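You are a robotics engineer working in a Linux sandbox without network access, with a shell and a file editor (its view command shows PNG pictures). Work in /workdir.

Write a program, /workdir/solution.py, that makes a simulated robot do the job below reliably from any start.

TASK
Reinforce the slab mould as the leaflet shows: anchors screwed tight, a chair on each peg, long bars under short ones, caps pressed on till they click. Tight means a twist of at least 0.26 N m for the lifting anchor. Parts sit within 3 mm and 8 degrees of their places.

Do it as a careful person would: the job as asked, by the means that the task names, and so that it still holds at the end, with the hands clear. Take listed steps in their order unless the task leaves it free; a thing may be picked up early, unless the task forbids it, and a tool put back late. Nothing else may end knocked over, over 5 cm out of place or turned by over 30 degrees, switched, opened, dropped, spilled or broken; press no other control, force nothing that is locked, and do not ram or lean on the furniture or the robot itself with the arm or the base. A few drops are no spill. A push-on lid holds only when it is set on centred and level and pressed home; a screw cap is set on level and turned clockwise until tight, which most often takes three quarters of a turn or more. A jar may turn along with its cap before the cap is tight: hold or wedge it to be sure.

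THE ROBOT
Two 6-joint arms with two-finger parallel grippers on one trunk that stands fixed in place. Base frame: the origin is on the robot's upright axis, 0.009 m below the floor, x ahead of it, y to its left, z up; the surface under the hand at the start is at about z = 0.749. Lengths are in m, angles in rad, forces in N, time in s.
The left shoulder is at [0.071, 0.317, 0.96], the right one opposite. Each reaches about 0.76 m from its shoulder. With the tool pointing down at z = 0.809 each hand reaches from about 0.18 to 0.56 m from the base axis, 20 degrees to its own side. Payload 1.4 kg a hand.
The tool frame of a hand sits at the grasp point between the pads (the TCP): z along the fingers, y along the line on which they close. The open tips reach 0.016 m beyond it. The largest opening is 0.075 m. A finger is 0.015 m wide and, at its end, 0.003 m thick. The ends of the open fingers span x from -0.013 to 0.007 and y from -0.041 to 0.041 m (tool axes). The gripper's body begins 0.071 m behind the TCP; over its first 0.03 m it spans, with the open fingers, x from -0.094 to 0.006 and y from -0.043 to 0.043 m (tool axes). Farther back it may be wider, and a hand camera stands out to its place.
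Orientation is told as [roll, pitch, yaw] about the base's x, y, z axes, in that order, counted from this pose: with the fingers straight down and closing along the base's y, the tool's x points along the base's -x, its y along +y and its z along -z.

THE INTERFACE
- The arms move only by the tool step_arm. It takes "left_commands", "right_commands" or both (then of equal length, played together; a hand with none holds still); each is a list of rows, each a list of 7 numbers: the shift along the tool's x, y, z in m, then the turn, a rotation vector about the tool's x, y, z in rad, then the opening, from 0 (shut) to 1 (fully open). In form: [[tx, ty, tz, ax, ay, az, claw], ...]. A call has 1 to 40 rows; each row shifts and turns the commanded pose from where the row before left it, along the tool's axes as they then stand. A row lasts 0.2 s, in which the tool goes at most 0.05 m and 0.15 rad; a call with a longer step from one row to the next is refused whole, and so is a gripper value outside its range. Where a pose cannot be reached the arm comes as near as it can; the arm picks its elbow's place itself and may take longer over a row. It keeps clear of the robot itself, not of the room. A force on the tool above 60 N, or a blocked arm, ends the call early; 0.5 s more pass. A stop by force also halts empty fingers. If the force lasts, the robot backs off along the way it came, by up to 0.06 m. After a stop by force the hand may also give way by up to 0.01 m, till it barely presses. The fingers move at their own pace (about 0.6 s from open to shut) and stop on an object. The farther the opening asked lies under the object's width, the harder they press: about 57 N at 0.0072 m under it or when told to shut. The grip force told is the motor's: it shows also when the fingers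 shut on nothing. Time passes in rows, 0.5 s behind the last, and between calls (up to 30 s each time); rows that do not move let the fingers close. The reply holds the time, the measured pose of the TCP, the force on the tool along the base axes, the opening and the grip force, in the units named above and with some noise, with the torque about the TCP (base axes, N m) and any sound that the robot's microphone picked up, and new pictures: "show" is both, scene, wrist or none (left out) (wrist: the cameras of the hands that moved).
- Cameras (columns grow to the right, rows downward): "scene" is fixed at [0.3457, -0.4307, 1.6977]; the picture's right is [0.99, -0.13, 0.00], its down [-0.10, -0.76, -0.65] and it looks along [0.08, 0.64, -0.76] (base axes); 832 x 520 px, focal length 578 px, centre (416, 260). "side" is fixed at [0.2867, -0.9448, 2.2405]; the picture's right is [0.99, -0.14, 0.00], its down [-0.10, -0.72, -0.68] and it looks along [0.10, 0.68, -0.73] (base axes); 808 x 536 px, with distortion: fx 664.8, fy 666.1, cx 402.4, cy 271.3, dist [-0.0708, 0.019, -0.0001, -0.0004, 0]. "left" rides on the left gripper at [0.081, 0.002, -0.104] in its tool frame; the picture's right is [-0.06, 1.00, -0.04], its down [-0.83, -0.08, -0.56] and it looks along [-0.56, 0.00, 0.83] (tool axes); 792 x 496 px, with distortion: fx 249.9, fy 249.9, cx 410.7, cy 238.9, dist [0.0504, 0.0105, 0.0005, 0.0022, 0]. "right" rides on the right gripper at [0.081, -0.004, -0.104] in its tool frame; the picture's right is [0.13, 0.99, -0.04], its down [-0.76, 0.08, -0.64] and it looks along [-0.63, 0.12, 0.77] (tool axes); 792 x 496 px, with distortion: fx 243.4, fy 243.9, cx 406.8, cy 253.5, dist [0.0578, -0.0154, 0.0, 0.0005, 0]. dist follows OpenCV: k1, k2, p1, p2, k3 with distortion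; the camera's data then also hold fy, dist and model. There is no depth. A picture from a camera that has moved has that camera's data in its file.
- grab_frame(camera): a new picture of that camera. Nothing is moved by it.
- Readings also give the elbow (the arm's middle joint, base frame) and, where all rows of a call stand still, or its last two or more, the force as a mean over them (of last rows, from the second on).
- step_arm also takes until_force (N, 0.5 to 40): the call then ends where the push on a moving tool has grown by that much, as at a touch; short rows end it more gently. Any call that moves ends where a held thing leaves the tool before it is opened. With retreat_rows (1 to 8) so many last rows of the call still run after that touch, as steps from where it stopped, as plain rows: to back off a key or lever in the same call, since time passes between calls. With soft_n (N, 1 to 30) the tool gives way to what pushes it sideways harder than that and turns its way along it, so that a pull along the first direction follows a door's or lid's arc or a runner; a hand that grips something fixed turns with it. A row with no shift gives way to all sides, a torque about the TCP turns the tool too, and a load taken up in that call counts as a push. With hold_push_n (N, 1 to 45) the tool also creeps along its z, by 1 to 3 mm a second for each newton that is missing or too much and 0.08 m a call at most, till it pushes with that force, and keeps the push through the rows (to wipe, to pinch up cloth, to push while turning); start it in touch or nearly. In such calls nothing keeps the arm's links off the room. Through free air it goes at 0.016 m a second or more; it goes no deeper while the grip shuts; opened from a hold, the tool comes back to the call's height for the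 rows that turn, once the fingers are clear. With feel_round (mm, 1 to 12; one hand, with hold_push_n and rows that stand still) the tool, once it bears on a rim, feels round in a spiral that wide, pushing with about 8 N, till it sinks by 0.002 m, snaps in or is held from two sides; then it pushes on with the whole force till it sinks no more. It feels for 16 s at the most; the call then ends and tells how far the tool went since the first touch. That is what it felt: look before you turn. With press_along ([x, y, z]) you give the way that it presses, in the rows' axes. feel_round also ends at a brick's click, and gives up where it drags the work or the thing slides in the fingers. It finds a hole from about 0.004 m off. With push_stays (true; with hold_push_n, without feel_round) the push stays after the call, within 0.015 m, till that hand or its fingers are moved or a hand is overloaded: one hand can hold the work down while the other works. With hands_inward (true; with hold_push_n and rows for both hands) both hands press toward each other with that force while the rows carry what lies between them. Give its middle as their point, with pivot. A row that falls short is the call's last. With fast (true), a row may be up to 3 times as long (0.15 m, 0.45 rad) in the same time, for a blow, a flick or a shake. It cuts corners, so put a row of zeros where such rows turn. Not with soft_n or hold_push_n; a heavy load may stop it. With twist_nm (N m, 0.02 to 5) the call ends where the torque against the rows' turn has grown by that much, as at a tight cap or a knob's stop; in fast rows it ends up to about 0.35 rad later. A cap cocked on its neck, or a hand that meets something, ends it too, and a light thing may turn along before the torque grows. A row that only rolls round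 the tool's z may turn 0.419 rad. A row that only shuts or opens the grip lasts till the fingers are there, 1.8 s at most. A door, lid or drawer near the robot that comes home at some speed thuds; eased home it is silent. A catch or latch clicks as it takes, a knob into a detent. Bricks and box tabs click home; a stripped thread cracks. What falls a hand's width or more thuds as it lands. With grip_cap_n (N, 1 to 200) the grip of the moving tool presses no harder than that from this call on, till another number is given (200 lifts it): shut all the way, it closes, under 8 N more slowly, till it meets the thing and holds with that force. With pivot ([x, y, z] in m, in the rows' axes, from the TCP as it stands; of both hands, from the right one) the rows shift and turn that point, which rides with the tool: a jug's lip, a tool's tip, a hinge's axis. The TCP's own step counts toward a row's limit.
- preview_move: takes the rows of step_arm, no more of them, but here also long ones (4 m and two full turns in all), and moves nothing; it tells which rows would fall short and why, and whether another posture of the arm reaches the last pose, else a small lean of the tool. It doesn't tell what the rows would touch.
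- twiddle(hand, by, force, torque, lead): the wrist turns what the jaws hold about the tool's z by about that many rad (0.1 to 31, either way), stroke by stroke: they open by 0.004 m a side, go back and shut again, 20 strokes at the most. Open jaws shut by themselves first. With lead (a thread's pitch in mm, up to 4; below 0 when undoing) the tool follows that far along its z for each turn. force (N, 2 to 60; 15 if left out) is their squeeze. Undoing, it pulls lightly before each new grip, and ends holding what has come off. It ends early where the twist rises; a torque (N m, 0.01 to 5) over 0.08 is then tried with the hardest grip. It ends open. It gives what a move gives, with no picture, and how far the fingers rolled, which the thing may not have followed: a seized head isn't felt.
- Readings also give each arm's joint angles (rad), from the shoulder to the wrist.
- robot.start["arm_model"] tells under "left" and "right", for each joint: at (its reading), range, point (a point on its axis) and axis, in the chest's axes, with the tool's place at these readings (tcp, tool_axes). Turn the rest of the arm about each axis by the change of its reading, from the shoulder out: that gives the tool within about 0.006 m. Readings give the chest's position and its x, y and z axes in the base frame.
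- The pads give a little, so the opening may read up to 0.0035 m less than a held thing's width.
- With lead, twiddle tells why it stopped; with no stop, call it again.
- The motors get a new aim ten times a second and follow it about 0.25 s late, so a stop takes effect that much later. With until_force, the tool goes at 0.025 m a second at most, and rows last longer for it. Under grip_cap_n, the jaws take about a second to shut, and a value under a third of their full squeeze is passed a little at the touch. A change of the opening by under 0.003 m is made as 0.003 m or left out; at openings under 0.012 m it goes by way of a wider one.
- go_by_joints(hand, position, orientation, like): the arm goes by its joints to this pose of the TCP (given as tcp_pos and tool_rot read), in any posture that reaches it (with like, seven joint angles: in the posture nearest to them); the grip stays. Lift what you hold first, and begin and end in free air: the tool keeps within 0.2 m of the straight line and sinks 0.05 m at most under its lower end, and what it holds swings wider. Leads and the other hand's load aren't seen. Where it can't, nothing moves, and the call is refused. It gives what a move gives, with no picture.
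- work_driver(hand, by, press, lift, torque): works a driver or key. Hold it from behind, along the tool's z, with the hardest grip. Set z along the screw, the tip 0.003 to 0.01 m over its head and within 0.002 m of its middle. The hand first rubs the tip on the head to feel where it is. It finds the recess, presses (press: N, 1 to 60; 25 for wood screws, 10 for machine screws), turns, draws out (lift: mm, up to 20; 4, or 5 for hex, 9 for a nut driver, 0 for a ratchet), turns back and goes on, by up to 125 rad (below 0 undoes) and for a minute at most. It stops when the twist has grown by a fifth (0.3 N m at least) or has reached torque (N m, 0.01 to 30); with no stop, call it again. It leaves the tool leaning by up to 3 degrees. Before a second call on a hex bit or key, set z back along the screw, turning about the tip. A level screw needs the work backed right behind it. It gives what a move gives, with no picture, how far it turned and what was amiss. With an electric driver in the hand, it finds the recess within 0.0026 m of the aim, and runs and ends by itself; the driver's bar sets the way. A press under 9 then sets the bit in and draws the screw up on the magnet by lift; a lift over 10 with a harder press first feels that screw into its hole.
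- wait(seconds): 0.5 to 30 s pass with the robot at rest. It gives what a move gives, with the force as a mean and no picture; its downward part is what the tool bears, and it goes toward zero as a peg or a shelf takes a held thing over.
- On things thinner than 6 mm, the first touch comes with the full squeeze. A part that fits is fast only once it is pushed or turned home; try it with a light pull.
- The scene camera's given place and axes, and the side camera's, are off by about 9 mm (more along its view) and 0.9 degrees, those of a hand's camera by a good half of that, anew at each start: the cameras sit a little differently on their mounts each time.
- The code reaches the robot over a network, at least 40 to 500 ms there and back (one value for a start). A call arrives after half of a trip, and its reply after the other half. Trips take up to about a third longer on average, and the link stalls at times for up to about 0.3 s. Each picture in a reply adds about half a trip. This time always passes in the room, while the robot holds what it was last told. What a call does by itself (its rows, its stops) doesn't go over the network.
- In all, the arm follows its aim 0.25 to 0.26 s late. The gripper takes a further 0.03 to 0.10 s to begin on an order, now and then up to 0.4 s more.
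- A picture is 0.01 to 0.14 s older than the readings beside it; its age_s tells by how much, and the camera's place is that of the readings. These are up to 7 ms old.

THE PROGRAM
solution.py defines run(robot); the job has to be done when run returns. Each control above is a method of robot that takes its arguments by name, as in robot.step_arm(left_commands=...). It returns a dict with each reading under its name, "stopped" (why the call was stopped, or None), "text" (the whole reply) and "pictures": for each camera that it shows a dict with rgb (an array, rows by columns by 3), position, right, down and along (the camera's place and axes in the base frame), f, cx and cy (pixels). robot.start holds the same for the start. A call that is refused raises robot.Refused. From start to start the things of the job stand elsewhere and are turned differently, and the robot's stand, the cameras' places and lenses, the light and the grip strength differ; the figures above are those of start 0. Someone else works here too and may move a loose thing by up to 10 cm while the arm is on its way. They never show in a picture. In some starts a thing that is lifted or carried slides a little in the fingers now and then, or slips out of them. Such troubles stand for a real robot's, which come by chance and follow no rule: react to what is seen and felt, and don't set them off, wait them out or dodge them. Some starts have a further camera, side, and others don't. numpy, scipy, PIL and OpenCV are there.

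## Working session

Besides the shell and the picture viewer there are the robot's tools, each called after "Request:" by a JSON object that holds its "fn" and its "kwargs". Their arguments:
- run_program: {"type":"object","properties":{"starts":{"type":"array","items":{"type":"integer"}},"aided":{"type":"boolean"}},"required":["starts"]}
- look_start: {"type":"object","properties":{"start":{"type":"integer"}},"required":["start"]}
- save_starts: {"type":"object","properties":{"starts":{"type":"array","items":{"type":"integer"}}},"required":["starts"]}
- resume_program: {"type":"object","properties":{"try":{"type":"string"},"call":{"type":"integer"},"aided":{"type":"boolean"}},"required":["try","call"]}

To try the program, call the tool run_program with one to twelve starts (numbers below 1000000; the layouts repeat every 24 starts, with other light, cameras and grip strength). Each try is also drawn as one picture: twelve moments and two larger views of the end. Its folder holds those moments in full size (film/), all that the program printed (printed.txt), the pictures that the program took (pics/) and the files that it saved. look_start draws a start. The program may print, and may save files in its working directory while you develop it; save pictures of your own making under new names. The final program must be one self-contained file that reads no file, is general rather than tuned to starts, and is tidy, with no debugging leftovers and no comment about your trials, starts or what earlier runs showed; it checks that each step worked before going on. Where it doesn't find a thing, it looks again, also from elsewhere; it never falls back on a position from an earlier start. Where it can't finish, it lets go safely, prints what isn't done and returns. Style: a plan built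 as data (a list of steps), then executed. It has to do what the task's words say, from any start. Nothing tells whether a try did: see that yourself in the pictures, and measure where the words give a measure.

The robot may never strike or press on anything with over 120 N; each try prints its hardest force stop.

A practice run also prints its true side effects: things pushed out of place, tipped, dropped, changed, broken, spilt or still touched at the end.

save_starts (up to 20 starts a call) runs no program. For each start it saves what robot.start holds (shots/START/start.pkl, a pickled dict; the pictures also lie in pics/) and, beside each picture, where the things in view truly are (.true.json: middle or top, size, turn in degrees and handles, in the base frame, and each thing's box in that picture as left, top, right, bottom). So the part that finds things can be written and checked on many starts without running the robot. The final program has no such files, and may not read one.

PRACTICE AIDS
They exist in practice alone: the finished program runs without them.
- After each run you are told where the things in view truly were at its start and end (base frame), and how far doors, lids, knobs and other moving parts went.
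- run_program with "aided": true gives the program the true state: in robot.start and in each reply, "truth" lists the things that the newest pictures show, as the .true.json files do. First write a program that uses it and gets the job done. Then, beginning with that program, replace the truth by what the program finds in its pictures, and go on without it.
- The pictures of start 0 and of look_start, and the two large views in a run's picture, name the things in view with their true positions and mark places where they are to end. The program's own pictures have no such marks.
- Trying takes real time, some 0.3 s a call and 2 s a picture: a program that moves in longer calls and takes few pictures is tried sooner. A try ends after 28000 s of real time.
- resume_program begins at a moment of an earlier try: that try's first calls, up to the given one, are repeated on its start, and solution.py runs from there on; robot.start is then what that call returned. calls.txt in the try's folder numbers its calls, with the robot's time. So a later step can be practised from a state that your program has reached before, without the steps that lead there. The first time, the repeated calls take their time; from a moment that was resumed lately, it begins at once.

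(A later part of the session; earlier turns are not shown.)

```bash
cd /workdir && cat src/s8b_hands.py
```

```text
# ---------------------------------------------------------------------------- handling parts

ENTRY = {ANCHOR: 2, CHAIR: 8, CAP: 5, LONG_BAR: 26, SHORT_BAR: 16}
PROUD = {ANCHOR: 7, CHAIR: 0, CAP: 3.4, LONG_BAR: 0, SHORT_BAR: 0}
WEIGHT = {ANCHOR: 2.0, CHAIR: 0.2, CAP: 0.1, LONG_BAR: 1.9, SHORT_BAR: 1.3}
THREAD_PITCH, TIGHT_TORQUE = 1.75, 0.5
CAP_FORCE, GREATEST_LAG = 49, 0.2
NUDGE = np.array([[4, 16, 0], [12, 11, 0], [4, 0, 0]]) * MM


def misfit(thing, pose):
    """The step from a thing to the nearest twin of a pose."""
    twins = pose @ thing.kind.twins
    step = difference(thing.pose, twins[np.argmax((twins[:, :3, :3] * thing.pose[:3, :3]).sum((1, 2)))])
    if thing.kind is not CHAIR:
        step[3:] -= thing.axis * (step[3:] @ thing.axis)
    return step


def pinched(hold):
    """The pose into which closing pads push a part: its axis midway between them, and in line if it nearly was."""
    axis = hold[:3, 2]
    flat = unit(axis * [1, abs(axis[1]) > 0.15, 1])
    contact = hold[:3, 3] + axis * ((0.008 * UP - hold[:3, 3]) @ axis)
    return nudged(shift(*contact * [1, 0, 1]), np.r_[0, 0, 0, np.cross(axis, flat)]) @ shift(*-contact) @ hold


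def ends_met(bar, sights):
    """A bar slid along its axis till its ends lie where its grey gives way to the background.

    The more obliquely an end is seen, the shorter it looks and the less it counts.
    """
    radius, _, half = bar.solid.half
    offsets, slide, total = np.arange(-48, 49) / 4 * MM, np.zeros(3), 0.05
    for (view, mask), way in itertools.product(sights, (bar.axis, -bar.axis)):
        towards = unit(view.eye - bar.middle - half * way)
        slope, side = towards @ way, unit(np.cross(way, towards))
        rim = bar.middle + half * way + np.sign(slope) * radius * np.cross(way, side)
        pixels = view.project(rim + np.outer(np.arange(-2, 3) * MM, side)[:, None] + np.outer(offsets, way))
        if sample(mask, pixels[:, 20:-20], False).all() and -0.75 < slope < 0.45:
            (miss,), (rise,) = edge_offsets(tint(view.colour(pixels).mean(0), 0, 2)[None], offsets, np.positive)
            weight = (rise > 0.08) / (0.4 + 2 * abs(slope)) ** 2
            note("end", np.sign(way.sum()), slope, rise, (miss + 0.003 * max(-slope, 1.5 * slope)) * 1e3 * np.sign(way.sum()))  # DEBUG
            slide, total = slide + weight * (miss + 0.003 * max(-slope, 1.5 * slope)) * way, total + weight
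    return replace(bar, pose=shift(*slide / total) @ bar.pose)


def looseness(view):
    """How many times less exact than usual the camera's pose is, which grows as the elbow straightens."""
    return 1 + 5 * max(0.9 - view.joints[2], 0)


def about(point, angles):
    """Turns about the upright through a point."""
    return shift(*point) @ turn(2, angles) @ shift(*-point)


class Eyes(Mover):
    """Measures parts on the bench, in the hand and in the mould."""

    def register(self, view):
        """Correct a view, and its arm while it stays near, by the mould's floor and the parts fixed on it."""
        bench, loose = self.bench, looseness(view)
        floor = view.cover([apply(bench.mould.pose, grid([-1, 1], [-1, 1], [0]) * [*INNER + 6, 0] * bench.size)])
        covered = grow(view.cover([solid.corners for solid in bench.solids()]), 4)
        marks = [(part, view, bench.unhidden(view, part, part)) for part in bench.fixed if part.kind not in BARS]
        marks.append((bench.mould, view, view.clear & floor & (1 - covered)))
        spread = np.repeat([0.001, 0.002, 0], [3, 3, 1]) * loose
        seen = replace(bench.mould, pose=view.tool).fitted([], spread, np.eye(3), np.geomspace(3 + loose, 1.5, 5), marks)
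        note("register", seen.match, seen.seen, difference(seen.pose, view.tool) * 1e3)  # DEBUG
        if seen.match > 0.45 and seen.seen > 200 and norm(view.tool[:3, 3] - bench.mould.middle) < 0.3:
            view.arm.drift = view.tool @ inv(seen.pose) @ view.arm.drift
            view.place(np.zeros(6))
        return view

    def sight(self, view, part, span):
        """A resting part as one view shows it, sought within so many millimetres."""
        spread, axes = freedom(part, span * MM / 2, span / 100 * (part.kind is CHAIR or abs(part.axis[2]) < 0.9))
        spread[2], spread[4] = 0.0003 * looseness(view) ** 1.5, 0
        sights = [(view, self.bench.unhidden(view, part, part))]
        seen = max((part.fitted(sights, spread, axes, np.geomspace(first, 1.5, 6)) for first in (3, span)),
                   key=lambda fit: fit.match)
        for offset in ring(0.8 * span * MM, 0)[::4] if seen.match < 0.7 else []:
            fit = replace(part, pose=shift(*offset) @ part.pose).fitted(sights, spread, axes, np.geomspace(5, 1.5, 6))
            seen = fit if fit.match > seen.match + 0.05 else seen
        if part.kind in BARS:
            seen = ends_met(seen, sights)
        note("sight", part.kind.name, seen.match, seen.seen, difference(part.pose, seen.pose) * 1e3)  # DEBUG
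        show(view, seen, sights[0][1])  # DEBUG
        return seen

    def inspect(self, part, views=()):
        """Measure a part's whole pose from three sides; a bar is looked at squarely, end by end."""
        views, corners = list(views), part.solid.corners
        for end in np.split(corners, 2) if part.kind in BARS else []:
            views.append(self.register(self.look_at(end[::6], square_to=part.axis)))
        while len(views) < 3:
            views.append(self.register(self.look_at(corners[::6], unlike=views)))
        sights = [(view, self.bench.unhidden(view, part, part)) for view in views]
        spread = [0.004] * 3 + [0.06, 0.06, 0.15 * (part.kind is CHAIR), 0]
        seen = max((part.fitted(sights, spread, part.pose[:3, :3], np.geomspace(span, 1.5, 7)) for span in (4, 12)),
                   key=lambda fit: fit.match)
        if part.kind in BARS:
            seen = ends_met(seen, sights)
        note("inspect", part.kind.name, seen.match, seen.seen, difference(part.pose, seen.pose) * 1e3)  # DEBUG
        for view, mask in sights: show(view, seen, mask)  # DEBUG
        if seen.match < 0.42:
            raise Lost(part)
        part.move(seen.pose)

    def check_hold(self, view):
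        """See how the held part lies in the fingers."""
        arm, part = view.arm, view.arm.held
        part.move(view.tool @ arm.hold)
        sights = [(view, self.bench.unhidden(view, part, part))]
        closing = view.tool[:3, 1]
        axes = np.c_[np.cross(closing, part.axis), closing, part.axis]
        spin = 0.06 * (part.kind is CHAIR)
        seen = part.fitted(sights, [0.001, 0.0007, 0.001, 0.015, 0.03, spin, 0], axes, (4, 3, 2, 1.5, 1.5))
        for swing in sorted(np.arange(-6, 7) / 4, key=abs):
            if seen.match > (0.65 if swing else 0.8):
                break
            guess = replace(part, pose=view.tool @ shift(z=0.008) @ turn(1, swing) @ shift(z=-0.008) @ arm.hold)
            fit = guess.fitted(sights, [0.005, 0.002, 0.005, 0.1, 0.2, 4 * spin, 0], axes, (9, 6, 4, 3, 2, 1.5, 1.5))
            seen = fit if fit.match > seen.match + 0.08 + 0.1 * abs(swing) and fit.seen > 60 else seen
        note("hold", arm.gap * 1e3, seen.match, seen.seen, difference(arm.hold, inv(view.tool) @ seen.pose) * 1e3)  # DEBUG
        show(view, seen, sights[0][1])  # DEBUG
        if seen.match > 0.45 and seen.seen > 30:
            part.move(seen.pose)
            arm.hold = inv(view.tool) @ seen.pose


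class Hands(Eyes):
    """Picks parts up, seats them, screws and presses."""

    def __init__(self, rig, bench):
        super().__init__(rig, bench)
        self.planner = Planner(rig.arms, bench)

    def aim(self, arm, joints, last, push=0.0, way=-UP):
        """The command that brings soft joints from the last angles to new ones against their friction, and pushes."""
        force = push * way + UP * (WEIGHT[arm.held.kind] if arm.held else 0)
        give = force @ jacobian(joints, shift(z=0.012))[:3] / STIFFNESS
        return np.clip(joints + arm.bias + np.tanh((joints - last) / 0.002) * FRICTION + give, JOINT_LOW, JOINT_HIGH)

    def servo(self, arm, tool, push=0.0, look=False):
        """One step of bringing the tool exactly to a pose nearby."""
        joints = arm.joints_for(tool)
        if joint_room(joints) < -0.03:
            raise Trouble(f"the {arm.name} hand can't reach its pose")
        views = self.follow(arm, [self.aim(arm, joints, arm.links, push)], look=look)
        if not push:
            arm.bias = np.clip(arm.bias + 0.5 * (joints - arm.links), -BIAS_LIMIT, BIAS_LIMIT)
        note("servo", push, difference(tool, arm.tool) * 1e3, arm.force)  # DEBUG
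        if not push and norm((arm.tool - tool)[:3, 3]) > 0.018:
            raise Trouble(f"the {arm.name} hand has met something")
        return views[0] if look else None

    def settle(self, arm, tool, within, point=(0, 0, 0.01)):
        """Servo till a point in the tool's frame is near its place, above all sideways. Returns its miss."""
        for _ in range(5):
            self.servo(arm, tool)
            miss = apply(arm.tool, point) - apply(tool, point)
            if norm(miss * [1, 1, 0.4]) < within:
                break
        return miss

    def grip(self, arm, opening):
        """Move the fingers while the arm presses on nothing."""
        arm.opening = opening
        self.follow(arm, [self.aim(arm, arm.motors, arm.motors)], rest=2)

    def approach(self, touch):
        """Look at a part from just above and reach down to it. Returns the tool's pose for the part as seen."""
        arm, part, tool = touch.arm, touch.part, touch.tool
        on_part = inv(part.pose) @ tool
        self.planner.failed.append(tool)
        for hidden in (False, True):
            arm.opening = self.planner.opening(arm, part, tool) if touch.opening is None else touch.opening
            view = self.register(self.go(arm, arm.joints_for(raised(tool, HOVER)), look=True)[0])
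            seen = part if hidden else self.sight(view, part, 12)
            if hidden or seen.match > 0.5 and seen.seen > 70:
                break
            self.inspect(part)
        part.move(seen.pose)
        if norm((part.pose @ on_part - tool)[:3, 3]) > 0.004 * (1 + looseness(view)):
            self.planner.failed.pop()
            raise Trouble(f"the {part.kind.name} has moved")
        if self.bench.clearance((part.pose @ on_part)[None], self.balls(arm), part)[0] < -0.002:
            raise Trouble(f"the hand lacks room at the {part.kind.name}")
        for height in (0.045, 0.03, 0.016, 0.006):
            view = self.servo(arm, raised(part.pose @ on_part, height), look=height == 0.016 and arm.links[2] < 0.9)
            seen = view and self.sight(view, part, 6)
            if seen and seen.match > 0.6 and seen.seen > 70:
                part.move(seen.pose)
            if height == 0.016 and touch.cost > 1:
                self.settle(arm, raised(part.pose @ on_part, height), 0.001)
        return part.pose @ on_part

    def grasp(self, touch):
        if norm(self.settle(touch.arm, self.approach(touch), 0.0015)) > 0.004:
            raise Trouble(f"the fingers don't get round the {touch.part.kind.name}")
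        self.take(touch.arm, touch.part)
        self.planner.failed.pop()

    def drag(self, touch):
        """Slide a part over the bench with the fingertips pressed on its top."""
        arm, part, tool = touch.arm, touch.part, self.approach(touch)
        push = 3.5 + WEIGHT[part.kind]
        self.settle(arm, raised(tool, 0.002), 0.0015)
        self.servo(arm, tool, push)
        joints = arm.joints_for(shift(*np.outer(touch.drag, np.linspace(0, 1, 8))) @ tool)
        joints = joints[joint_room(joints) > -0.03]
        way = 0.4 * unit(touch.drag) - UP
        self.follow(arm, [self.aim(arm, b, a, push, way) for a, b in zip([joints[0], *joints], joints)], pace=0.2)
        note("drag", touch.drag * 1e3, (arm.tool - tool)[:3, 3] * 1e3)  # DEBUG
        part.move(shift(*touch.drag) @ part.pose)
        self.grip(arm, 0)
        if arm.gap > 0.002:
            self.grip(arm, arm.gap + 0.005)
        self.lift(arm, look=False)

    def shove(self, touch):
        """Nudge a part along with the end of a bar, from the left and the right in turn, and put the bar back."""
        arm, upright = touch.arm, touch.tool @ inv(touch.stick.tool) @ touch.stick.part.pose
        self.planner.failed.append(touch.tool)
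        self.grasp(touch.stick)
        self.check_hold(self.lift(arm))
        tool = upright @ inv(arm.hold)
        nudges = [NUDGE * [1, (-1) ** k, 1] + [ahead, 0, 0] for k, ahead in enumerate(np.arange(0, norm(touch.drag), 0.004))]
        steps = np.vstack([np.outer([0.05, 0.02, 0], UP), apply(turn(2, heading(touch.drag)), np.vstack(nudges))])
        joints = arm.joints_for(shift(*steps.T) @ tool)
        joints = joints[np.cumprod(joint_room(joints) > -0.03) > 0]
        self.go(arm, joints[0])
        self.follow(arm, [self.aim(arm, b, a) for a, b in zip(joints, joints[1:])], pace=0.2)
        note("shove", touch.drag * 1e3, (arm.tool - tool)[:3, 3] * 1e3, len(joints), len(steps))  # DEBUG
        touch.part.move(shift(*touch.drag) @ touch.part.pose)
        self.check_hold(self.lift(arm))
        self.set_down(arm, self.planner.put_away(arm).target)

    def take(self, arm, part):
        """Shut the fingers on the part that is between them."""
        opening = arm.opening
        self.grip(arm, 0)
        narrow, wide = np.array(WIDTHS[part.kind]) * part.size
        note("take", arm.gap / part.size)  # DEBUG
        if not narrow - 0.004 < arm.gap < wide + 0.003:
            self.grip(arm, opening)
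            raise Lost(part)
        arm.held, arm.hold = part, pinched(inv(arm.tool) @ part.pose)
        self.planner.origins.setdefault(part, part.pose)

    def let_go(self, arm):
        self.rig.command(arm, self.aim(arm, arm.motors, arm.motors, WEIGHT[arm.held.kind] / 2))
        part, arm.held = arm.held, None
        self.grip(arm, self.planner.opening(arm, part, arm.tool))

    def lift(self, arm, look=True):
        """Draw the hand straight up, as far as it goes. Returns the view from there."""
        joints = arm.joints_for(raised(arm.tool, np.array([0, 0.006, 0.018, 0.034, HOVER - 0.005])))
        joints = np.vstack([arm.links, joints[joint_room(joints) > -0.03]])
        arm.bias = np.zeros(6)
        views = self.follow(arm, [self.aim(arm, b, a) for a, b in zip(joints, joints[1:])] or [arm.motors], look=look)
        return views[0] if look else None

    def carry(self, arm, target, exact):
        """Bring the held part to just above a target. Returns the twin of it that the part is turned to."""
        part = arm.held
        sweeps = range(16, 3, -2) if exact and part.kind is ANCHOR else [0]
        cost, tool, _ = self.planner.best_sweep(arm, part, target, arm.hold[None], sweeps)
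        if cost == np.inf:
            raise Trouble(f"the {part.kind.name} is held so that it can't be put there")
        target = tool @ arm.hold
        self.planner.failed.append(tool)
        view = self.go(arm, arm.joints_for(raised(tool, HOVER)), look=True)[0]
        lowest = (ENTRY[part.kind] * exact + 7) * part.size
        for heights in ((OVERHEAD - 0.002, lowest + 0.008, lowest), ()):
            part.move(view.tool @ arm.hold)
            self.check_hold(self.register(view))
            if np.abs(difference(tool, target @ inv(arm.hold)) / np.repeat([0.005, 0.12], 3)).max() > 1:
                self.planner.failed.pop()
                raise Trouble(f"the {part.kind.name} has slid in the fingers")
            for height in heights:
                view = self.servo(arm, shift(z=height) @ target @ inv(arm.hold), look=height == lowest)
        self.planner.failed.pop()
        return target

    def seat(self, arm, target):
        """Lower the held part into its seat, trying beside it where it doesn't go in."""
        part = arm.held
        entry = ENTRY[part.kind] * part.size
        foot = apply(arm.hold, -UP * part.solid.half[2] * (part.kind not in BARS))
        for offset in np.vstack([np.zeros((2, 3)), ring(0.0016, 0)[[0, 12, 4, 16, 8, 20]]]):
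            tool = shift(*offset) @ target @ inv(arm.hold)
            self.settle(arm, shift(z=entry + 0.003) @ tool, 0.0008, foot)
            self.servo(arm, shift(z=entry - 0.003) @ tool, push=0.5)
            if part.kind in BARS:
                self.servo(arm, shift(z=0.006) @ tool)
                miss = self.settle(arm, shift(z=0.001) @ tool, 0.001, foot) - 0.004 * UP
            else:
                self.servo(arm, shift(z=-0.002) @ tool, push=3)
                miss = apply(arm.tool, foot) - apply(tool, foot)
            note("seat", miss * 1e3)  # DEBUG
            if miss[2] < (0.0007 if part.kind is CAP else 0.0025):
                return
        raise Trouble(f"the {part.kind.name} does not go into its seat")

    def set_down(self, arm, target):
        """Put the held part on the bench top or the mould's floor."""
        part, target = arm.held, self.carry(arm, target, exact=False)
        self.servo(arm, shift(z=-0.002) @ target @ inv(arm.hold), push=1)
        part.move(target)
        self.let_go(arm)
        self.lift(arm, look=False)

    def stroke(self, arm, anchor):
        """Turn the held anchor clockwise as far as the arm can. Returns the angle, and whether it is tight."""
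        start, step = arm.tool, 0.05
        tools = about(anchor.middle, -step * np.arange(70)) @ start
        free = self.planner.costs(arm, tools, self.planner.balls(arm, anchor), anchor) < 3
        tools = tools[:np.argmin(np.r_[[True] * 3, free[3:], False])]
        joints = arm.joints_for(tools[::2])
        path = [self.aim(arm, b, a, 3) for a, b in zip(joints, joints[1:])]

        def turned():
            return (heading(start[:3, 1]) - heading(arm.tool[:3, 1]) + 1) % (2 * PI) - 1

        stop, _ = self.rig.play({arm: path}, twist_nm=0.7 * TIGHT_TORQUE)
        for tool in tools[max(int(turned() / step), 0) + 1:][:12] if stop else []:
            self.servo(arm, tool, push=2)
            note("twist", turned(), arm.torque)  # DEBUG
            if arm.torque[2] > TIGHT_TORQUE:
                break
        note("stroke", len(path), turned(), arm.torque, arm.force, (arm.tool - tools[-1])[:3, 3] * 1e3, bool(stop))  # DEBUG
        return turned(), arm.torque[2] > TIGHT_TORQUE

    def comes_off(self, arm):
        """Whether the held part follows a light pull upward."""
        tool = arm.tool
        self.servo(arm, tool, push=-7)
        rise = arm.tool[2, 3] - tool[2, 3]
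        note("pull", (arm.tool - tool)[:3, 3] * 1e3, arm.force)  # DEBUG
        if rise < 0.005:
            self.servo(arm, tool, push=2)
        return rise >= 0.005

    def screw(self, anchor, goal):
        """Screw an anchor that stands on its stud down till it is tight, stroke by stroke."""
        holds, own = holds_of(anchor)
        holds, total = holds[(holds[:, 2, 2] < -0.8) & (own == 0)], 0.0
        while total < 2 * PI * (PROUD[ANCHOR] / THREAD_PITCH + 3):
            options = [(*self.planner.best_sweep(arm, anchor, anchor.pose, holds, range(16, 3, -2)), arm)
                       for arm in self.rig.arms if self.rig.carrier in (arm, None)]
            cost, tool, sweep, arm = min(options, key=lambda option: option[0])
            if cost == np.inf:
                raise Trouble("the anchor can't be reached for turning")
            if not arm.held:
                self.grasp(Touch(arm, anchor, tool, 0))
            elif total:
                self.let_go(arm)
                back = arm.joints_for(about(anchor.middle, np.arange(-sweep, 1) * 2 * PI / ANCHOR.spins) @ tool)
                self.follow(arm, back[np.argmin(norm(back - arm.links, axis=1)):], pace=1.5, fast=True)
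                self.servo(arm, tool)
                self.take(arm, anchor)
            turned, tight = self.stroke(arm, anchor)
            if total < 1 and self.comes_off(arm):
                self.planner.failed.append(tool)
                raise Trouble("the anchor's thread has not caught")
            total += max(turned, 0.5)
            proud = anchor.middle[2] - goal[2, 3] - THREAD_PITCH * anchor.size * turned / (2 * PI)
            anchor.move(shift(z=max(proud, 0)) @ goal)
            if tight:
                return
        raise Trouble("the anchor does not get tight")

    def press(self, cap):
        """Press a cap down with the shut fingertips, harder and harder till it clicks.

        The push leans a little toward the line from the wrist, which is the arm's softest joint.
        """
        top = cap.middle + UP * (cap.solid.half[2] - 0.002)
        azimuth, tilt = grid(np.arange(-6, 7) / 4, np.arange(0.08, 0.8, 0.03)).T
        options = []
        for arm in self.rig.arms:
            tools = (shift(*top) @ turn(2, heading(top - arm.base[:3, 3]) + azimuth) @ turn(1, PI - tilt)
                     @ shift(z=-FINGER[0, 2]))
            cost = self.planner.costs(arm, tools, hand_balls(arm, 0, 0), cap) + np.abs(azimuth) + 8 * np.abs(tilt - 0.2)
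            options.append((cost.min(), arm, tools[cost.argmin()]))
        cost, arm, tool = min(options, key=lambda option: option[0])
        if cost == np.inf:
            raise Trouble("the cap can't be reached for pressing")
        arm.opening = 0
        self.register(self.go(arm, arm.joints_for(raised(tool, 0.03)), look=True)[0])
        for height in (0.018, 0.009, 0.003):
            self.servo(arm, raised(tool, height))
        lean = unit(tool[:3, :3] @ (WRIST_TO_TCP + WRIST_LINK * UP)) * [1, 1, 0]
        way, joints, commands = lean * min(1, 0.28 / norm(lean)) - UP, arm.joints_for(tool), [arm.command]
        for push in range(3, 2 * CAP_FORCE, 6):
            commands.append(self.aim(arm, joints, arm.links, push, way))
            if self.rig.clicked or arm.force[2] > CAP_FORCE or (
                    norm((forward(commands[-1]) - forward(arm.motors))[:3, 3]) > GREATEST_LAG):
                break
            self.follow(arm, commands[-1:])
        note("press", self.rig.clicked, arm.force, norm((forward(arm.command) - forward(arm.motors))[:3, 3]))  # DEBUG
        self.follow(arm, commands[-2::-1])
        self.lift(arm, look=False)
```

```bash
cd /workdir && cat src/s8a_planning.py
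```

```text
# ---------------------------------------------------------------------------- choosing grasps

HOVER, OVERHEAD = 0.055, 0.048
LEAST_MARGIN = 0.004
SHORTEST_STROKE = 8
WIDTHS = {ANCHOR: (26, 34.2), CHAIR: (29, 31.4), CAP: (39.3, 39.3), LONG_BAR: (10, 10), SHORT_BAR: (10, 10)}
SPANS = {ANCHOR: (-28, 28), CHAIR: (-20, 21), CAP: (-8, 6.5), LONG_BAR: (-50, 50), SHORT_BAR: (-50, 50)}
DRAG_GAPS = {ANCHOR: 0, CHAIR: 0.011, CAP: 0, LONG_BAR: 0, SHORT_BAR: 0}
LONGEST_DRAG = 0.09


def holds_of(part):
    """The ways to hold a part, as its poses in the tool's frame, with the cost of each.

    The pads close across the part's axis, which passes them at some depth beyond the TCP. The pitch
    is the angle by which the fingers lean away from that axis.
    """
    all_round = np.arange(-20, 21) * 0.12
    if part.kind in BARS:
        along, spin, pitch, depth = grid([-32, 0, 32], [0], PI / 2 + np.arange(-3, 8) * 0.13, [8, 12.5]).T
        cost = np.abs(along) / 100 + (depth - 8) / 10
    elif part.kind is CHAIR:
        along, spin, pitch, depth = grid([-2, 13], np.arange(6) * PI / 12, all_round, [8]).T
        cost = (along + 2) / 25 + 0.3 * np.abs(spin - PI / 4)
    elif part.kind is CAP:
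        along, spin, pitch, depth = grid([-4, 0, 2.5, 4.5], [0], all_round, [8]).T
        cost = np.abs(along) / 20
    else:
        along, spin, pitch, depth = grid([-6, 23], [0], all_round, [8]).T
        by_shank = np.where((pitch < -0.65) | (pitch > 1.25), 0, np.inf)
        cost = np.where(along < 0, by_shank, 1.0 * (np.abs(pitch) > 0.65))
    tools = shift(z=along * part.size) @ turn(2, spin) @ turn(1, PI - pitch) @ shift(z=-depth * MM)
    return inv(tools[cost < np.inf]), cost[cost < np.inf]


def raised(tools, height):
    """Tool poses lifted along the plane between the fingers."""
    closing = tools[..., :3, 1]
    return shift(*np.moveaxis(unit(UP - closing * closing[..., 2:]) * np.expand_dims(height, -1), -1, 0)) @ tools


def slant(tools):
    """The cost of tool poses that don't point straight down."""
    return np.where(tools[..., 2, 2] < -0.4, 1.2 * (1 + tools[..., 2, 2]) + 0.5 * np.abs(tools[..., 2, 1]), np.inf)


def strain(joints):
    """The cost of postures near a joint's limit or with a straight elbow, where the arm is least exact."""
    room = joint_room(joints)
    return np.where(room > 0.03, 4 * np.maximum(0.15 - room, 0) + 2 * np.maximum(0.8 - joints[..., 2], 0), np.inf)


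@dataclass
class Touch:
    """How a hand is to be laid to a part, and at what cost.

    A part that it can't lift it is to drag some way, or to shove with a bar that it takes up as a stick.
    """
    arm: Arm
    part: Thing
    tool: np.ndarray
    cost: float
    opening: float = None
    drag: np.ndarray = field(default_factory=lambda: np.zeros(3))
    stick: object = None


@dataclass
class Leg:
    """One carry on a part's way: its grasp, where the part is put, and the cost of the whole way."""
    grasp: Touch
    target: np.ndarray
    cost: float


def cheapest(options):
    return min(options, key=lambda option: option.cost)


class Planner:
    """Chooses grasps, and places to put a part down for another grasp."""

    def __init__(self, arms, bench):
        self.arms, self.bench = arms, bench
        self.random = np.random.default_rng(1)
        self.failed, self.origins = [], {}

    @cached_property
    def limits(self):
        """The rectangle, square to the mould, round all that stood on the bench at first. There surely is a top."""
        bench = self.bench
        corners = [solid.corners for solid in bench.walls + bench.rack] + [part.middle for part in bench.parts]
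        foot = bench.leaflet.corners[np.argsort(bench.leaflet.corners[:, 2])[:4]]
        return box(np.quantile(apply(inv(bench.ground), np.vstack([*corners, foot])), [0, 1], 0) + [-UP, UP], bench.ground)

    def balls(self, arm, part, margin=LEAST_MARGIN):
        narrow, wide = np.array(WIDTHS[part.kind]) * part.size
        return hand_balls(arm, narrow + 2 * LEAST_MARGIN, wide + 2 * margin)

    def opening(self, arm, part, tool):
        """An opening that leaves the fingers about as much room outside as inside."""
        for margin in (0.014, 0.011, 0.008, 0.006, LEAST_MARGIN):
            if self.bench.clearance(raised(tool[None], 0.003), self.balls(arm, part, margin), part)[0] > 0.6 * margin:
                break
        return WIDTHS[part.kind][1] * part.size + 2 * margin

    def misgiving(self, tools):
        """The extra cost of tool poses like those at which something has failed."""
        return sum(1.5 * (norm((tools - failed) * [1, 1, 1, 12], axis=(-2, -1)) < 0.6) for failed in self.failed)

    def costs(self, arm, tools, balls, but, steep=True):
        """The cost of taking each of some tool poses from above."""
        cost = slant(tools) if steep else np.zeros(tools.shape[:-2])
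        for height, weight, least in ((0, 1, 0.0015), (HOVER, 0.2, 0.004)):
            fair = cost < np.inf
            poses = raised(tools[fair], height)
            joints = arm.joints_for(poses, rounds=2)
            extra = weight * strain(joints)
            able = extra < np.inf
            room = np.minimum(self.bench.clearance(poses[able], balls, but, most=0.02),
                              arm_room(self.bench, arm, joints[able], poses[able], balls))
            extra[able] += np.where(room > least, (0.0035 / np.maximum(room, least)) ** 2, np.inf)
            cost[fair] += extra
        fair = cost < np.inf
        cost[fair] += 0.1 * strain(arm.joints_for(shift(z=OVERHEAD) @ tools[fair], rounds=2))
        return cost + self.misgiving(tools)

    def reach(self, arm, part, pose, holds, sweep=0):
        """For each hold, the cost and the tool pose of the best grasp of a part at a pose.

        With a sweep, the hand must be able to turn the part clockwise through so many of its twins.
        """
        tools = pose @ part.kind.twins @ inv(holds)[:, None]
        cost = self.costs(arm, tools, self.balls(arm, part), part)
        cost = np.max([np.roll(cost, step, 1) for step in range(sweep + 1)], 0)
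        return cost.min(1), tools[np.arange(len(holds)), cost.argmin(1)]

    def best_sweep(self, arm, part, pose, holds, sweeps):
        """Cost, tool pose and sweep of the best grasp, where longer sweeps are worth some cost."""
        options = []
        for sweep in sweeps:
            cost, tools = self.reach(arm, part, pose, holds, sweep)
            options.append((cost.min() + 8 / (sweep + 1), tools[cost.argmin()], sweep))
        return min(options, key=lambda option: option[0])

    def stages(self, part, tilts, count):
        """Some roomy places on the bench top and the mould's floor where a part could rest."""
        bench, tries = self.bench, 150 * count
        extents = np.array([[0.3, 0.55, 0], [*INNER * MM, 0]])[(self.random.random(tries) < 0.3).astype(int)]
        spots = bench.dropped(apply(bench.ground, self.random.uniform(-extents, extents)))
        rests = np.array([part.resting(np.zeros(3), 0, tilt).pose for tilt in tilts])
        poses = shift(*spots.T) @ turn(2, self.random.uniform(-PI, PI, tries)) @ self.random.choice(rests, tries)
        balls = part_balls(part, np.eye(4))
        points = apply(poses, balls[::3, :3])
        bumps = apply(bench.mould.pose, np.vstack([PEGS, STUDS]) * bench.size)[:, :2]
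        poses = poses[(self.limits.distance(points).max(1) < -0.01) & (self.stretch(spots) < 0.54)
                      & (norm(points[:, :, None, :2] - bumps, axis=-1).min((1, 2)) > 0.018)]
        room = bench.clearance(shift(z=0.012) @ poses, balls, part, most=0.03)
        return poses[room > self.random.uniform(0.012, 0.026, len(poses))][:count]

    def perches(self, bar, count):
        """Some places where a bar would lie across the mould's walls, even if it rolled a little."""
        bench, tries = self.bench, 40 * count
        radius, _, half = bar.solid.half
        spots = shift(*self.random.uniform(-INNER, INNER, (tries, 2)).T * bench.size, WALL_HEIGHT * bench.size + radius)
        poses = bench.mould.pose @ spots @ turn(2, self.random.uniform(0, PI, tries)) @ turn(1, PI / 2)
        under = apply(poses, grid([radius + MM], [-0.015, 0.015], np.outer([-half, half], np.arange(4, 15) / 16).ravel()))
        borne = np.min([wall.distance(under) for wall in bench.walls], 0) < 0
        return poses[borne.reshape(tries, 4, -1).any(2).all(1)][:count]

    def stretch(self, points):
        """How far some points are from the nearer shoulder."""
        return np.min([norm((points - arm.base[:3, 3])[..., :2], axis=-1) for arm in self.arms], 0)

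    def next_leg(self, parts, goal):
        """The first carry of the cheapest way that takes one of some parts to a goal, maybe over stages."""
        part, carrier = parts[0], next((arm for arm in self.arms if arm.held), None)
        holds, own = holds_of(part)
        sweep = SHORTEST_STROKE * (part.kind is ANCHOR)

        def table(thing, pose, arms, holds):
            grasps = [self.reach(arm, thing, pose, holds, sweep * (pose is goal)) for arm in arms]
            cost, tools = map(np.array, zip(*grasps))
            if pose is goal:
                cost = 2 * cost + np.where((sweep > 0) & (holds[:, 2, 2] > -0.8), np.inf, 0)
            return cost, tools

        starts = [] if carrier else [table(thing, thing.pose, self.arms, holds) for thing in parts]
        stand_in = part if len(parts) == 1 else replace(part)
        stops, costs, laden = [], [], []
        for count, tilts, enough in ((0, [0], 3.6), (20, [0], 5.2), (40, [0], 6.5), (60, part.kind.tilts[:2], 0)):
            stages = self.perches(part, count) if count and part.kind in BARS else self.stages(stand_in, tilts, count)
            for pose in stages if count else [goal]:
                stops.append(pose)
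                costs.append(table(stand_in, pose, self.arms, holds)[0])
                laden += [table(part, pose, [carrier], carrier.hold[None])[0].item()] if carrier else []
            between = np.array([(row + costs + own).min((1, 2)) + 1 for row in costs])
            onward = np.r_[0, np.min(between + np.r_[0, between[0, 1:]], 1)[1:]]
            legs = [Leg(None, stop, 1 + cost + rest) for stop, cost, rest in zip(stops, laden, onward)]
            for thing, (cost, tools) in zip(parts, starts):
                total = 1 + cost + own + costs + onward[:, None, None]
                stop, arm, hold = peak(-total)
                legs.append(Leg(Touch(self.arms[arm], thing, tools[arm, hold], cost[arm, hold]), stops[stop], total.min()))
            if cheapest(legs).cost < enough or starts and min(cost.min() for cost, _ in starts) == np.inf:
                break
        return cheapest(legs)

    def put_away(self, arm):
        """The leg to where a held part can be let go with the least fall, however it is held.

        The mould is kept free if it can be, and a bar goes back to the rack.
        """
        part = arm.held
        poses = self.stages(part, part.kind.tilts[0] + PI * np.linspace(-1, 1, 41) ** 3, 200)
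        lifts = 0.014 * self.random.random(len(poses)) ** 3
        falls = lifts - (poses[:, 2, :3] @ np.vstack(part.kind.pieces).T).min(1) * part.size
        in_mould = self.bench.dropped(poses[:, :3, 3])[:, 2] > self.bench.height + MM
        options = list(zip(shift(z=lifts) @ poses, 150 * (falls - falls.min(initial=1)) + 1.5 * in_mould))
        if part.kind in BARS:
            options += [(self.origins[part] @ shift(z=slide), 20 * abs(slide) - 3) for slide in np.arange(-3, 4) * 0.01]
            options += [(pose, 3) for pose in self.perches(part, 40)]
        return cheapest(Leg(None, pose, cost + self.reach(arm, part, pose, arm.hold[None])[0].item()) for pose, cost in options)

    def breed(self, touch, propose, bounds):
        """A touch with the best tool pose that can be bred from random choices within some bounds.

        Propose gives the tool poses of some choices, and their own costs. A touch that lacks room costs 9 or more.
        """
        arm, part, drag = touch.arm, touch.part, touch.drag
        balls = hand_balls(arm, touch.opening, touch.opening)
        stations = [(0, 0), (HOVER, 0), (0.015, 0), (0.035, 0)] + [(0, 1), (0, 0.33), (0, 0.67), (HOVER, 1)] * any(drag)
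        choices = self.random.uniform(-bounds, bounds, (15000, len(bounds)))
        for spread in np.outer(0.8 ** np.arange(12), np.minimum(bounds / 4, 0.17)):
            tools, cost = propose(*choices.T)
            hidden = self.bench.hides(part.middle, (raised(tools, HOVER) @ arm.mount)[:, :3, 3])
            cost, room = cost + slant(tools) + self.misgiving(tools) + 0.7 * hidden, np.ones(len(cost))
            for height, share in stations:
                fair = np.flatnonzero((cost < np.inf) & (room > -0.012))
                poses = shift(*share * drag) @ raised(tools[fair], height)
                joints = arm.joints_for(poses, rounds=2)
                cost[fair] += strain(joints) / len(stations)
                able = cost[fair] < np.inf
                fair, poses, joints = fair[able], poses[able], joints[able]
                clearance = self.bench.clearance(poses, balls, part if drag.any() else None, most=0.008)
                room[fair] = np.min([room[fair], clearance, arm_room(self.bench, arm, joints, poses, balls)], 0)
            cost += (0.003 / np.maximum(room, MM)) ** 2 + 3000 * np.maximum(MM - room, 0)
            best = choices[np.argsort(cost)[:np.clip((cost < np.inf).sum(), 1, 30)]]
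            choices = np.vstack([best, self.random.normal(self.random.choice(best, 250), spread).clip(-bounds, bounds)])
        return replace(touch, tool=tools[cost.argmin()], cost=touch.cost + (cost.min() if cost.min() < 9 else np.inf))

    def awkward_grasps(self, part):
        """Grasps for a part that none of the usual holds fits. Their bite is how far its axis lies within the pads."""
        narrow, wide = np.array(WIDTHS[part.kind]) * part.size
        low, high = np.array(SPANS[part.kind]) * part.size
        line = np.linspace(low, high, 60)

        def propose(spin, pitch, lean, along, inset, aside):
            square = shift(inset, aside, along) @ turn(1, PI - pitch) @ shift(z=-0.008)
            x, _, z = np.moveaxis(apply(inv(square), np.outer(line, UP)) - FINGER[0, 2] * UP, -1, 0)
            within = np.min([FINGER[2, 0] - x, -z, 0.8 * (x + FINGER[2, 0]) - 0.6 * z], 0)
            bite = np.minimum(within, np.minimum(line - low, high - line)).max(1)
            return (part.pose @ turn(2, spin) @ shift(z=along) @ turn(0, lean) @ shift(z=-along) @ square,
                    np.where(bite > MM, (0.003 / np.maximum(bite, MM)) ** 2 + 3 * np.abs(lean), np.inf))

        bounds = np.array([4, 3, 0.4, high + 0.008, 0.012, 0.004])
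        return [self.breed(Touch(arm, part, None, 0, opening), propose, bounds)
                for arm in self.arms for opening in (narrow + 0.008, wide + 0.011)]

    def ways_out(self, part):
        """For each direction in which a part can slide, the best shift that way and its cost."""
        bench, balls, (holds, own) = self.bench, part_balls(part, np.eye(4)), holds_of(part)
        lengths = np.arange(1, 21) * 0.015
        for way in ring(1, 0, np.arange(16) * PI / 8) @ bench.ground[:3, :3].T:
            poses = shift(*np.outer(way, np.r_[0, lengths])) @ part.pose
            room = bench.clearance(shift(z=0.003) @ poses, balls, part)
            free = np.cumprod((room[1:] > min(room[0], 0.003) - MM) & (self.limits.distance(poses[1:, :3, 3]) < MM))
            options = []
            for k in filter(free.item, (0, 1, 3, 5, 8, 11, 15, 19)):
                spot = poses[k + 1, :3, 3]
                cramped = max(0.07 - min(solid.distance(spot + 0.04 * UP) for solid in bench.tall), 0)
                far = max(self.stretch(spot) - 0.58, 0)
                grasp = min((self.reach(arm, part, poses[k + 1], holds)[0] + own).min() for arm in self.arms)
                options.append((min(grasp, 6 if k > 1 else 8) + 20 * (cramped + far) + 9 * lengths[k], lengths[k]))
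                if grasp < 1.5:
                    break
            if options:
                yield way * min(options)[1], min(options)[0]

    def drags(self, part, way, cost):
        """Ways to drag a part toward a better place by its top: with both fingertips, or with one of an open hand."""
        top = part.top
        spread = np.eye(3)[:2] * 0.013 if abs(part.axis[2]) > 0.5 else np.outer([0.025, 0], part.axis)

        def propose(azimuth, tilt, yaw, *place):
            turns = turn(2, azimuth) @ turn(1, PI - tilt) @ turn(2, azimuth - yaw)
            corners = apply(turns, np.vstack(both_fingers(FINGER_AS_SEEN[0][:4], opening)[fingers]))
            weights = np.exp(-corners[..., 2:] / MM)
            spots = top + np.transpose(place) @ spread - (corners * weights).sum(1) / weights.sum(1)
            return shift(*spots.T) @ turns, 2 * np.hypot(*place) ** 2

        for opening, fingers in ((DRAG_GAPS[part.kind], slice(2)), (0.052, slice(1)), (0.052, slice(1, 2))):
            for length, arm in itertools.product((LONGEST_DRAG, 0.025), self.arms):
                touch = Touch(arm, part, None, cost + 1.5 * (length < LONGEST_DRAG) + 3 * (fingers != slice(2)),
                              opening, way * min(1, length / norm(way)))
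                yield touch, propose, np.array([2, 1.15, 4, 1, 1])

    def shoves(self, part, way, cost):
        """Ways to shove a part toward a better place with a bar that is held nearly upright, its foot leading."""
        bench, behind = self.bench, ((part.middle - np.vstack(part.pieces)) @ unit(way)).max() + 0.012
        spots = bench.dropped(part.middle + apply(turn(2, heading(way)), grid([-behind], [0, -0.004, 0.004], [0])))
        spot = spots[bench.clearance(shift(*spots.T), np.array([[0, 0, 0.01, 0]]), part, most=0.025).argmax()]
        bars, shares = [bar for bar in bench.loose if bar.kind in BARS], np.linspace(0, 1, int(norm(way) / 0.02) + 2)
        for bar, arm, lean in itertools.product(bars, self.arms, (0, 0.25)):
            spin = np.cross(UP, lean * unit(spot - arm.base[:3, 3]) - 0.2 * unit(way))
            upright = nudged(shift(*spot), np.r_[0.007 * UP, spin]) @ shift(z=bar.solid.half[2])
            holds = np.array([hold for hold, own in zip(*holds_of(bar)) if own < 0.4])
            grasp, grasps = self.reach(arm, bar, bar.pose, holds)
            if grasp.min() > 3 or bench.clearance(upright[None], part_balls(bar, np.eye(4)), bar)[0] < 0.004:
                continue
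            tools, balls = upright @ bar.kind.twins @ inv(holds)[:, None], self.balls(arm, bar) + [0, 0, 0, 0.008]
            stations = [self.costs(arm, shift(*share * way) @ tools, balls, bar, steep=False) for share in shares]
            total = (np.maximum.accumulate(stations) + (grasp + 8 * (1 - shares[:, None]))[..., None])[1:]
            last, hold, twin = peak(-total)
            yield Touch(arm, part, tools[hold, twin], cost + lean + total.min(), None, way * shares[1 + last],
                        Touch(arm, bar, grasps[hold], grasp[hold]))

    def last_resort(self, part):
        """The best way to get at a part that lies badly: an awkward grasp, a shove or a drag, which may tip a chair."""
        best = cheapest(self.awkward_grasps(part))
        for way, cost in sorted(self.ways_out(part), key=lambda way: way[1])[:4] if best.cost > 2.7 else []:
            if part.kind not in BARS and cost + 1 < best.cost:
                best = cheapest([best, *self.shoves(part, way, cost + 1)])
            for touch, propose, bounds in self.drags(part, way, cost + (3 if part.kind is CHAIR else -1)):
                if touch.cost + 1 < best.cost:
                    best = cheapest([best, self.breed(touch, propose, bounds)])
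        return best
```

```bash
cd /workdir/dev && cat t66.py && cat st.py && cat ed.py
```

```text
from t65 import *
T=[]
for k in (0,1,3,6):
    w,b,V,kind,xy=case(k)
    plane=b.dropped(plane_cells(shift(*xy,0),(0.099,0.099),0.003)); S=[(v,b.unhidden(v)) for v in V[:8]]
    for h in (0.014,0.05 if kind is ANCHOR else 0.028):
        im,wt=mosaic(S,plane+h*UP,lambda c:b.likeness(kind,c)); T.append(cv2.resize(np.float32(255*im*np.minimum(wt/.1,1)),(200,200)))
    p=Thing(kind,np.eye(4),b.size).resting(b.dropped(np.r_[xy,0]),0,0 if kind is ANCHOR else kind.tilts[1])
    s=b.sights(V,p,4)
    for v,m in s:
        c=v.project(p.middle); kk=200/(0.11*v.focus/norm(v.eye-p.middle)); M=np.array([[kk,0,100-kk*c[0]],[0,kk,100-kk*c[1]]])
        im=(255*(cv2.warpAffine(v.rgb,M,(200,200),flags=cv2.INTER_CUBIC)/255.)**.7); mm=cv2.warpAffine(m,M,(200,200)); im[(mm==0)&(np.indices((200,200)).sum(0)%6==0)]=(255,0,255); T.append(im)
    T+= [np.zeros((200,200,3))]*(4-len(s))
save(mont(T,6))
from rp import *
class _U(pickle.Unpickler):
    def persistent_load(s,i): return None if i=='_spy' else getattr(sol,i)
def states(run): return sorted(int(f[-8:-4]) for f in glob.glob(f'/workdir/runs/{run}/state_*.pkl'))
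def state(run,call): return _U(open(f'/workdir/runs/{run}/state_%04d.pkl'%call,'rb')).load()
def views_of(run,a=0,b=9999):
    """(call, worker at step start, worker at step end, view)"""
    S=states(run); w=nx=None
    for i,(n,k,r) in enumerate(log(run)):
        if i>b: return
        if w and isinstance(r,dict):
            w.rig.read(r)
            for arm in w.rig.arms:
                if i>=a and arm.name in r['pictures']: arm.drift=np.eye(4); yield i,w,nx,View(arm,dec(r)['pictures'][arm.name])
        if i in S and (S[-1]==i or S[S.index(i)+1]>=a): w=state(run,i); nx=state(run,S[S.index(i)+1]) if i!=S[-1] else None
def sub(f,a,b,c=1):
    import glob; f=glob.glob('/workdir/src/'+f+'*')[0]
    s=open(f).read(); assert a in s,(f,a); open(f,'w').write(s.replace(a,b,c))
def between(f,a,b,new):
    import glob; f=glob.glob('/workdir/src/'+f+'*')[0]
    s=open(f).read(); i=s.index(a); j=s.index(b,i+1) if b else len(s); open(f,'w').write(s[:i]+new+s[j:])
```

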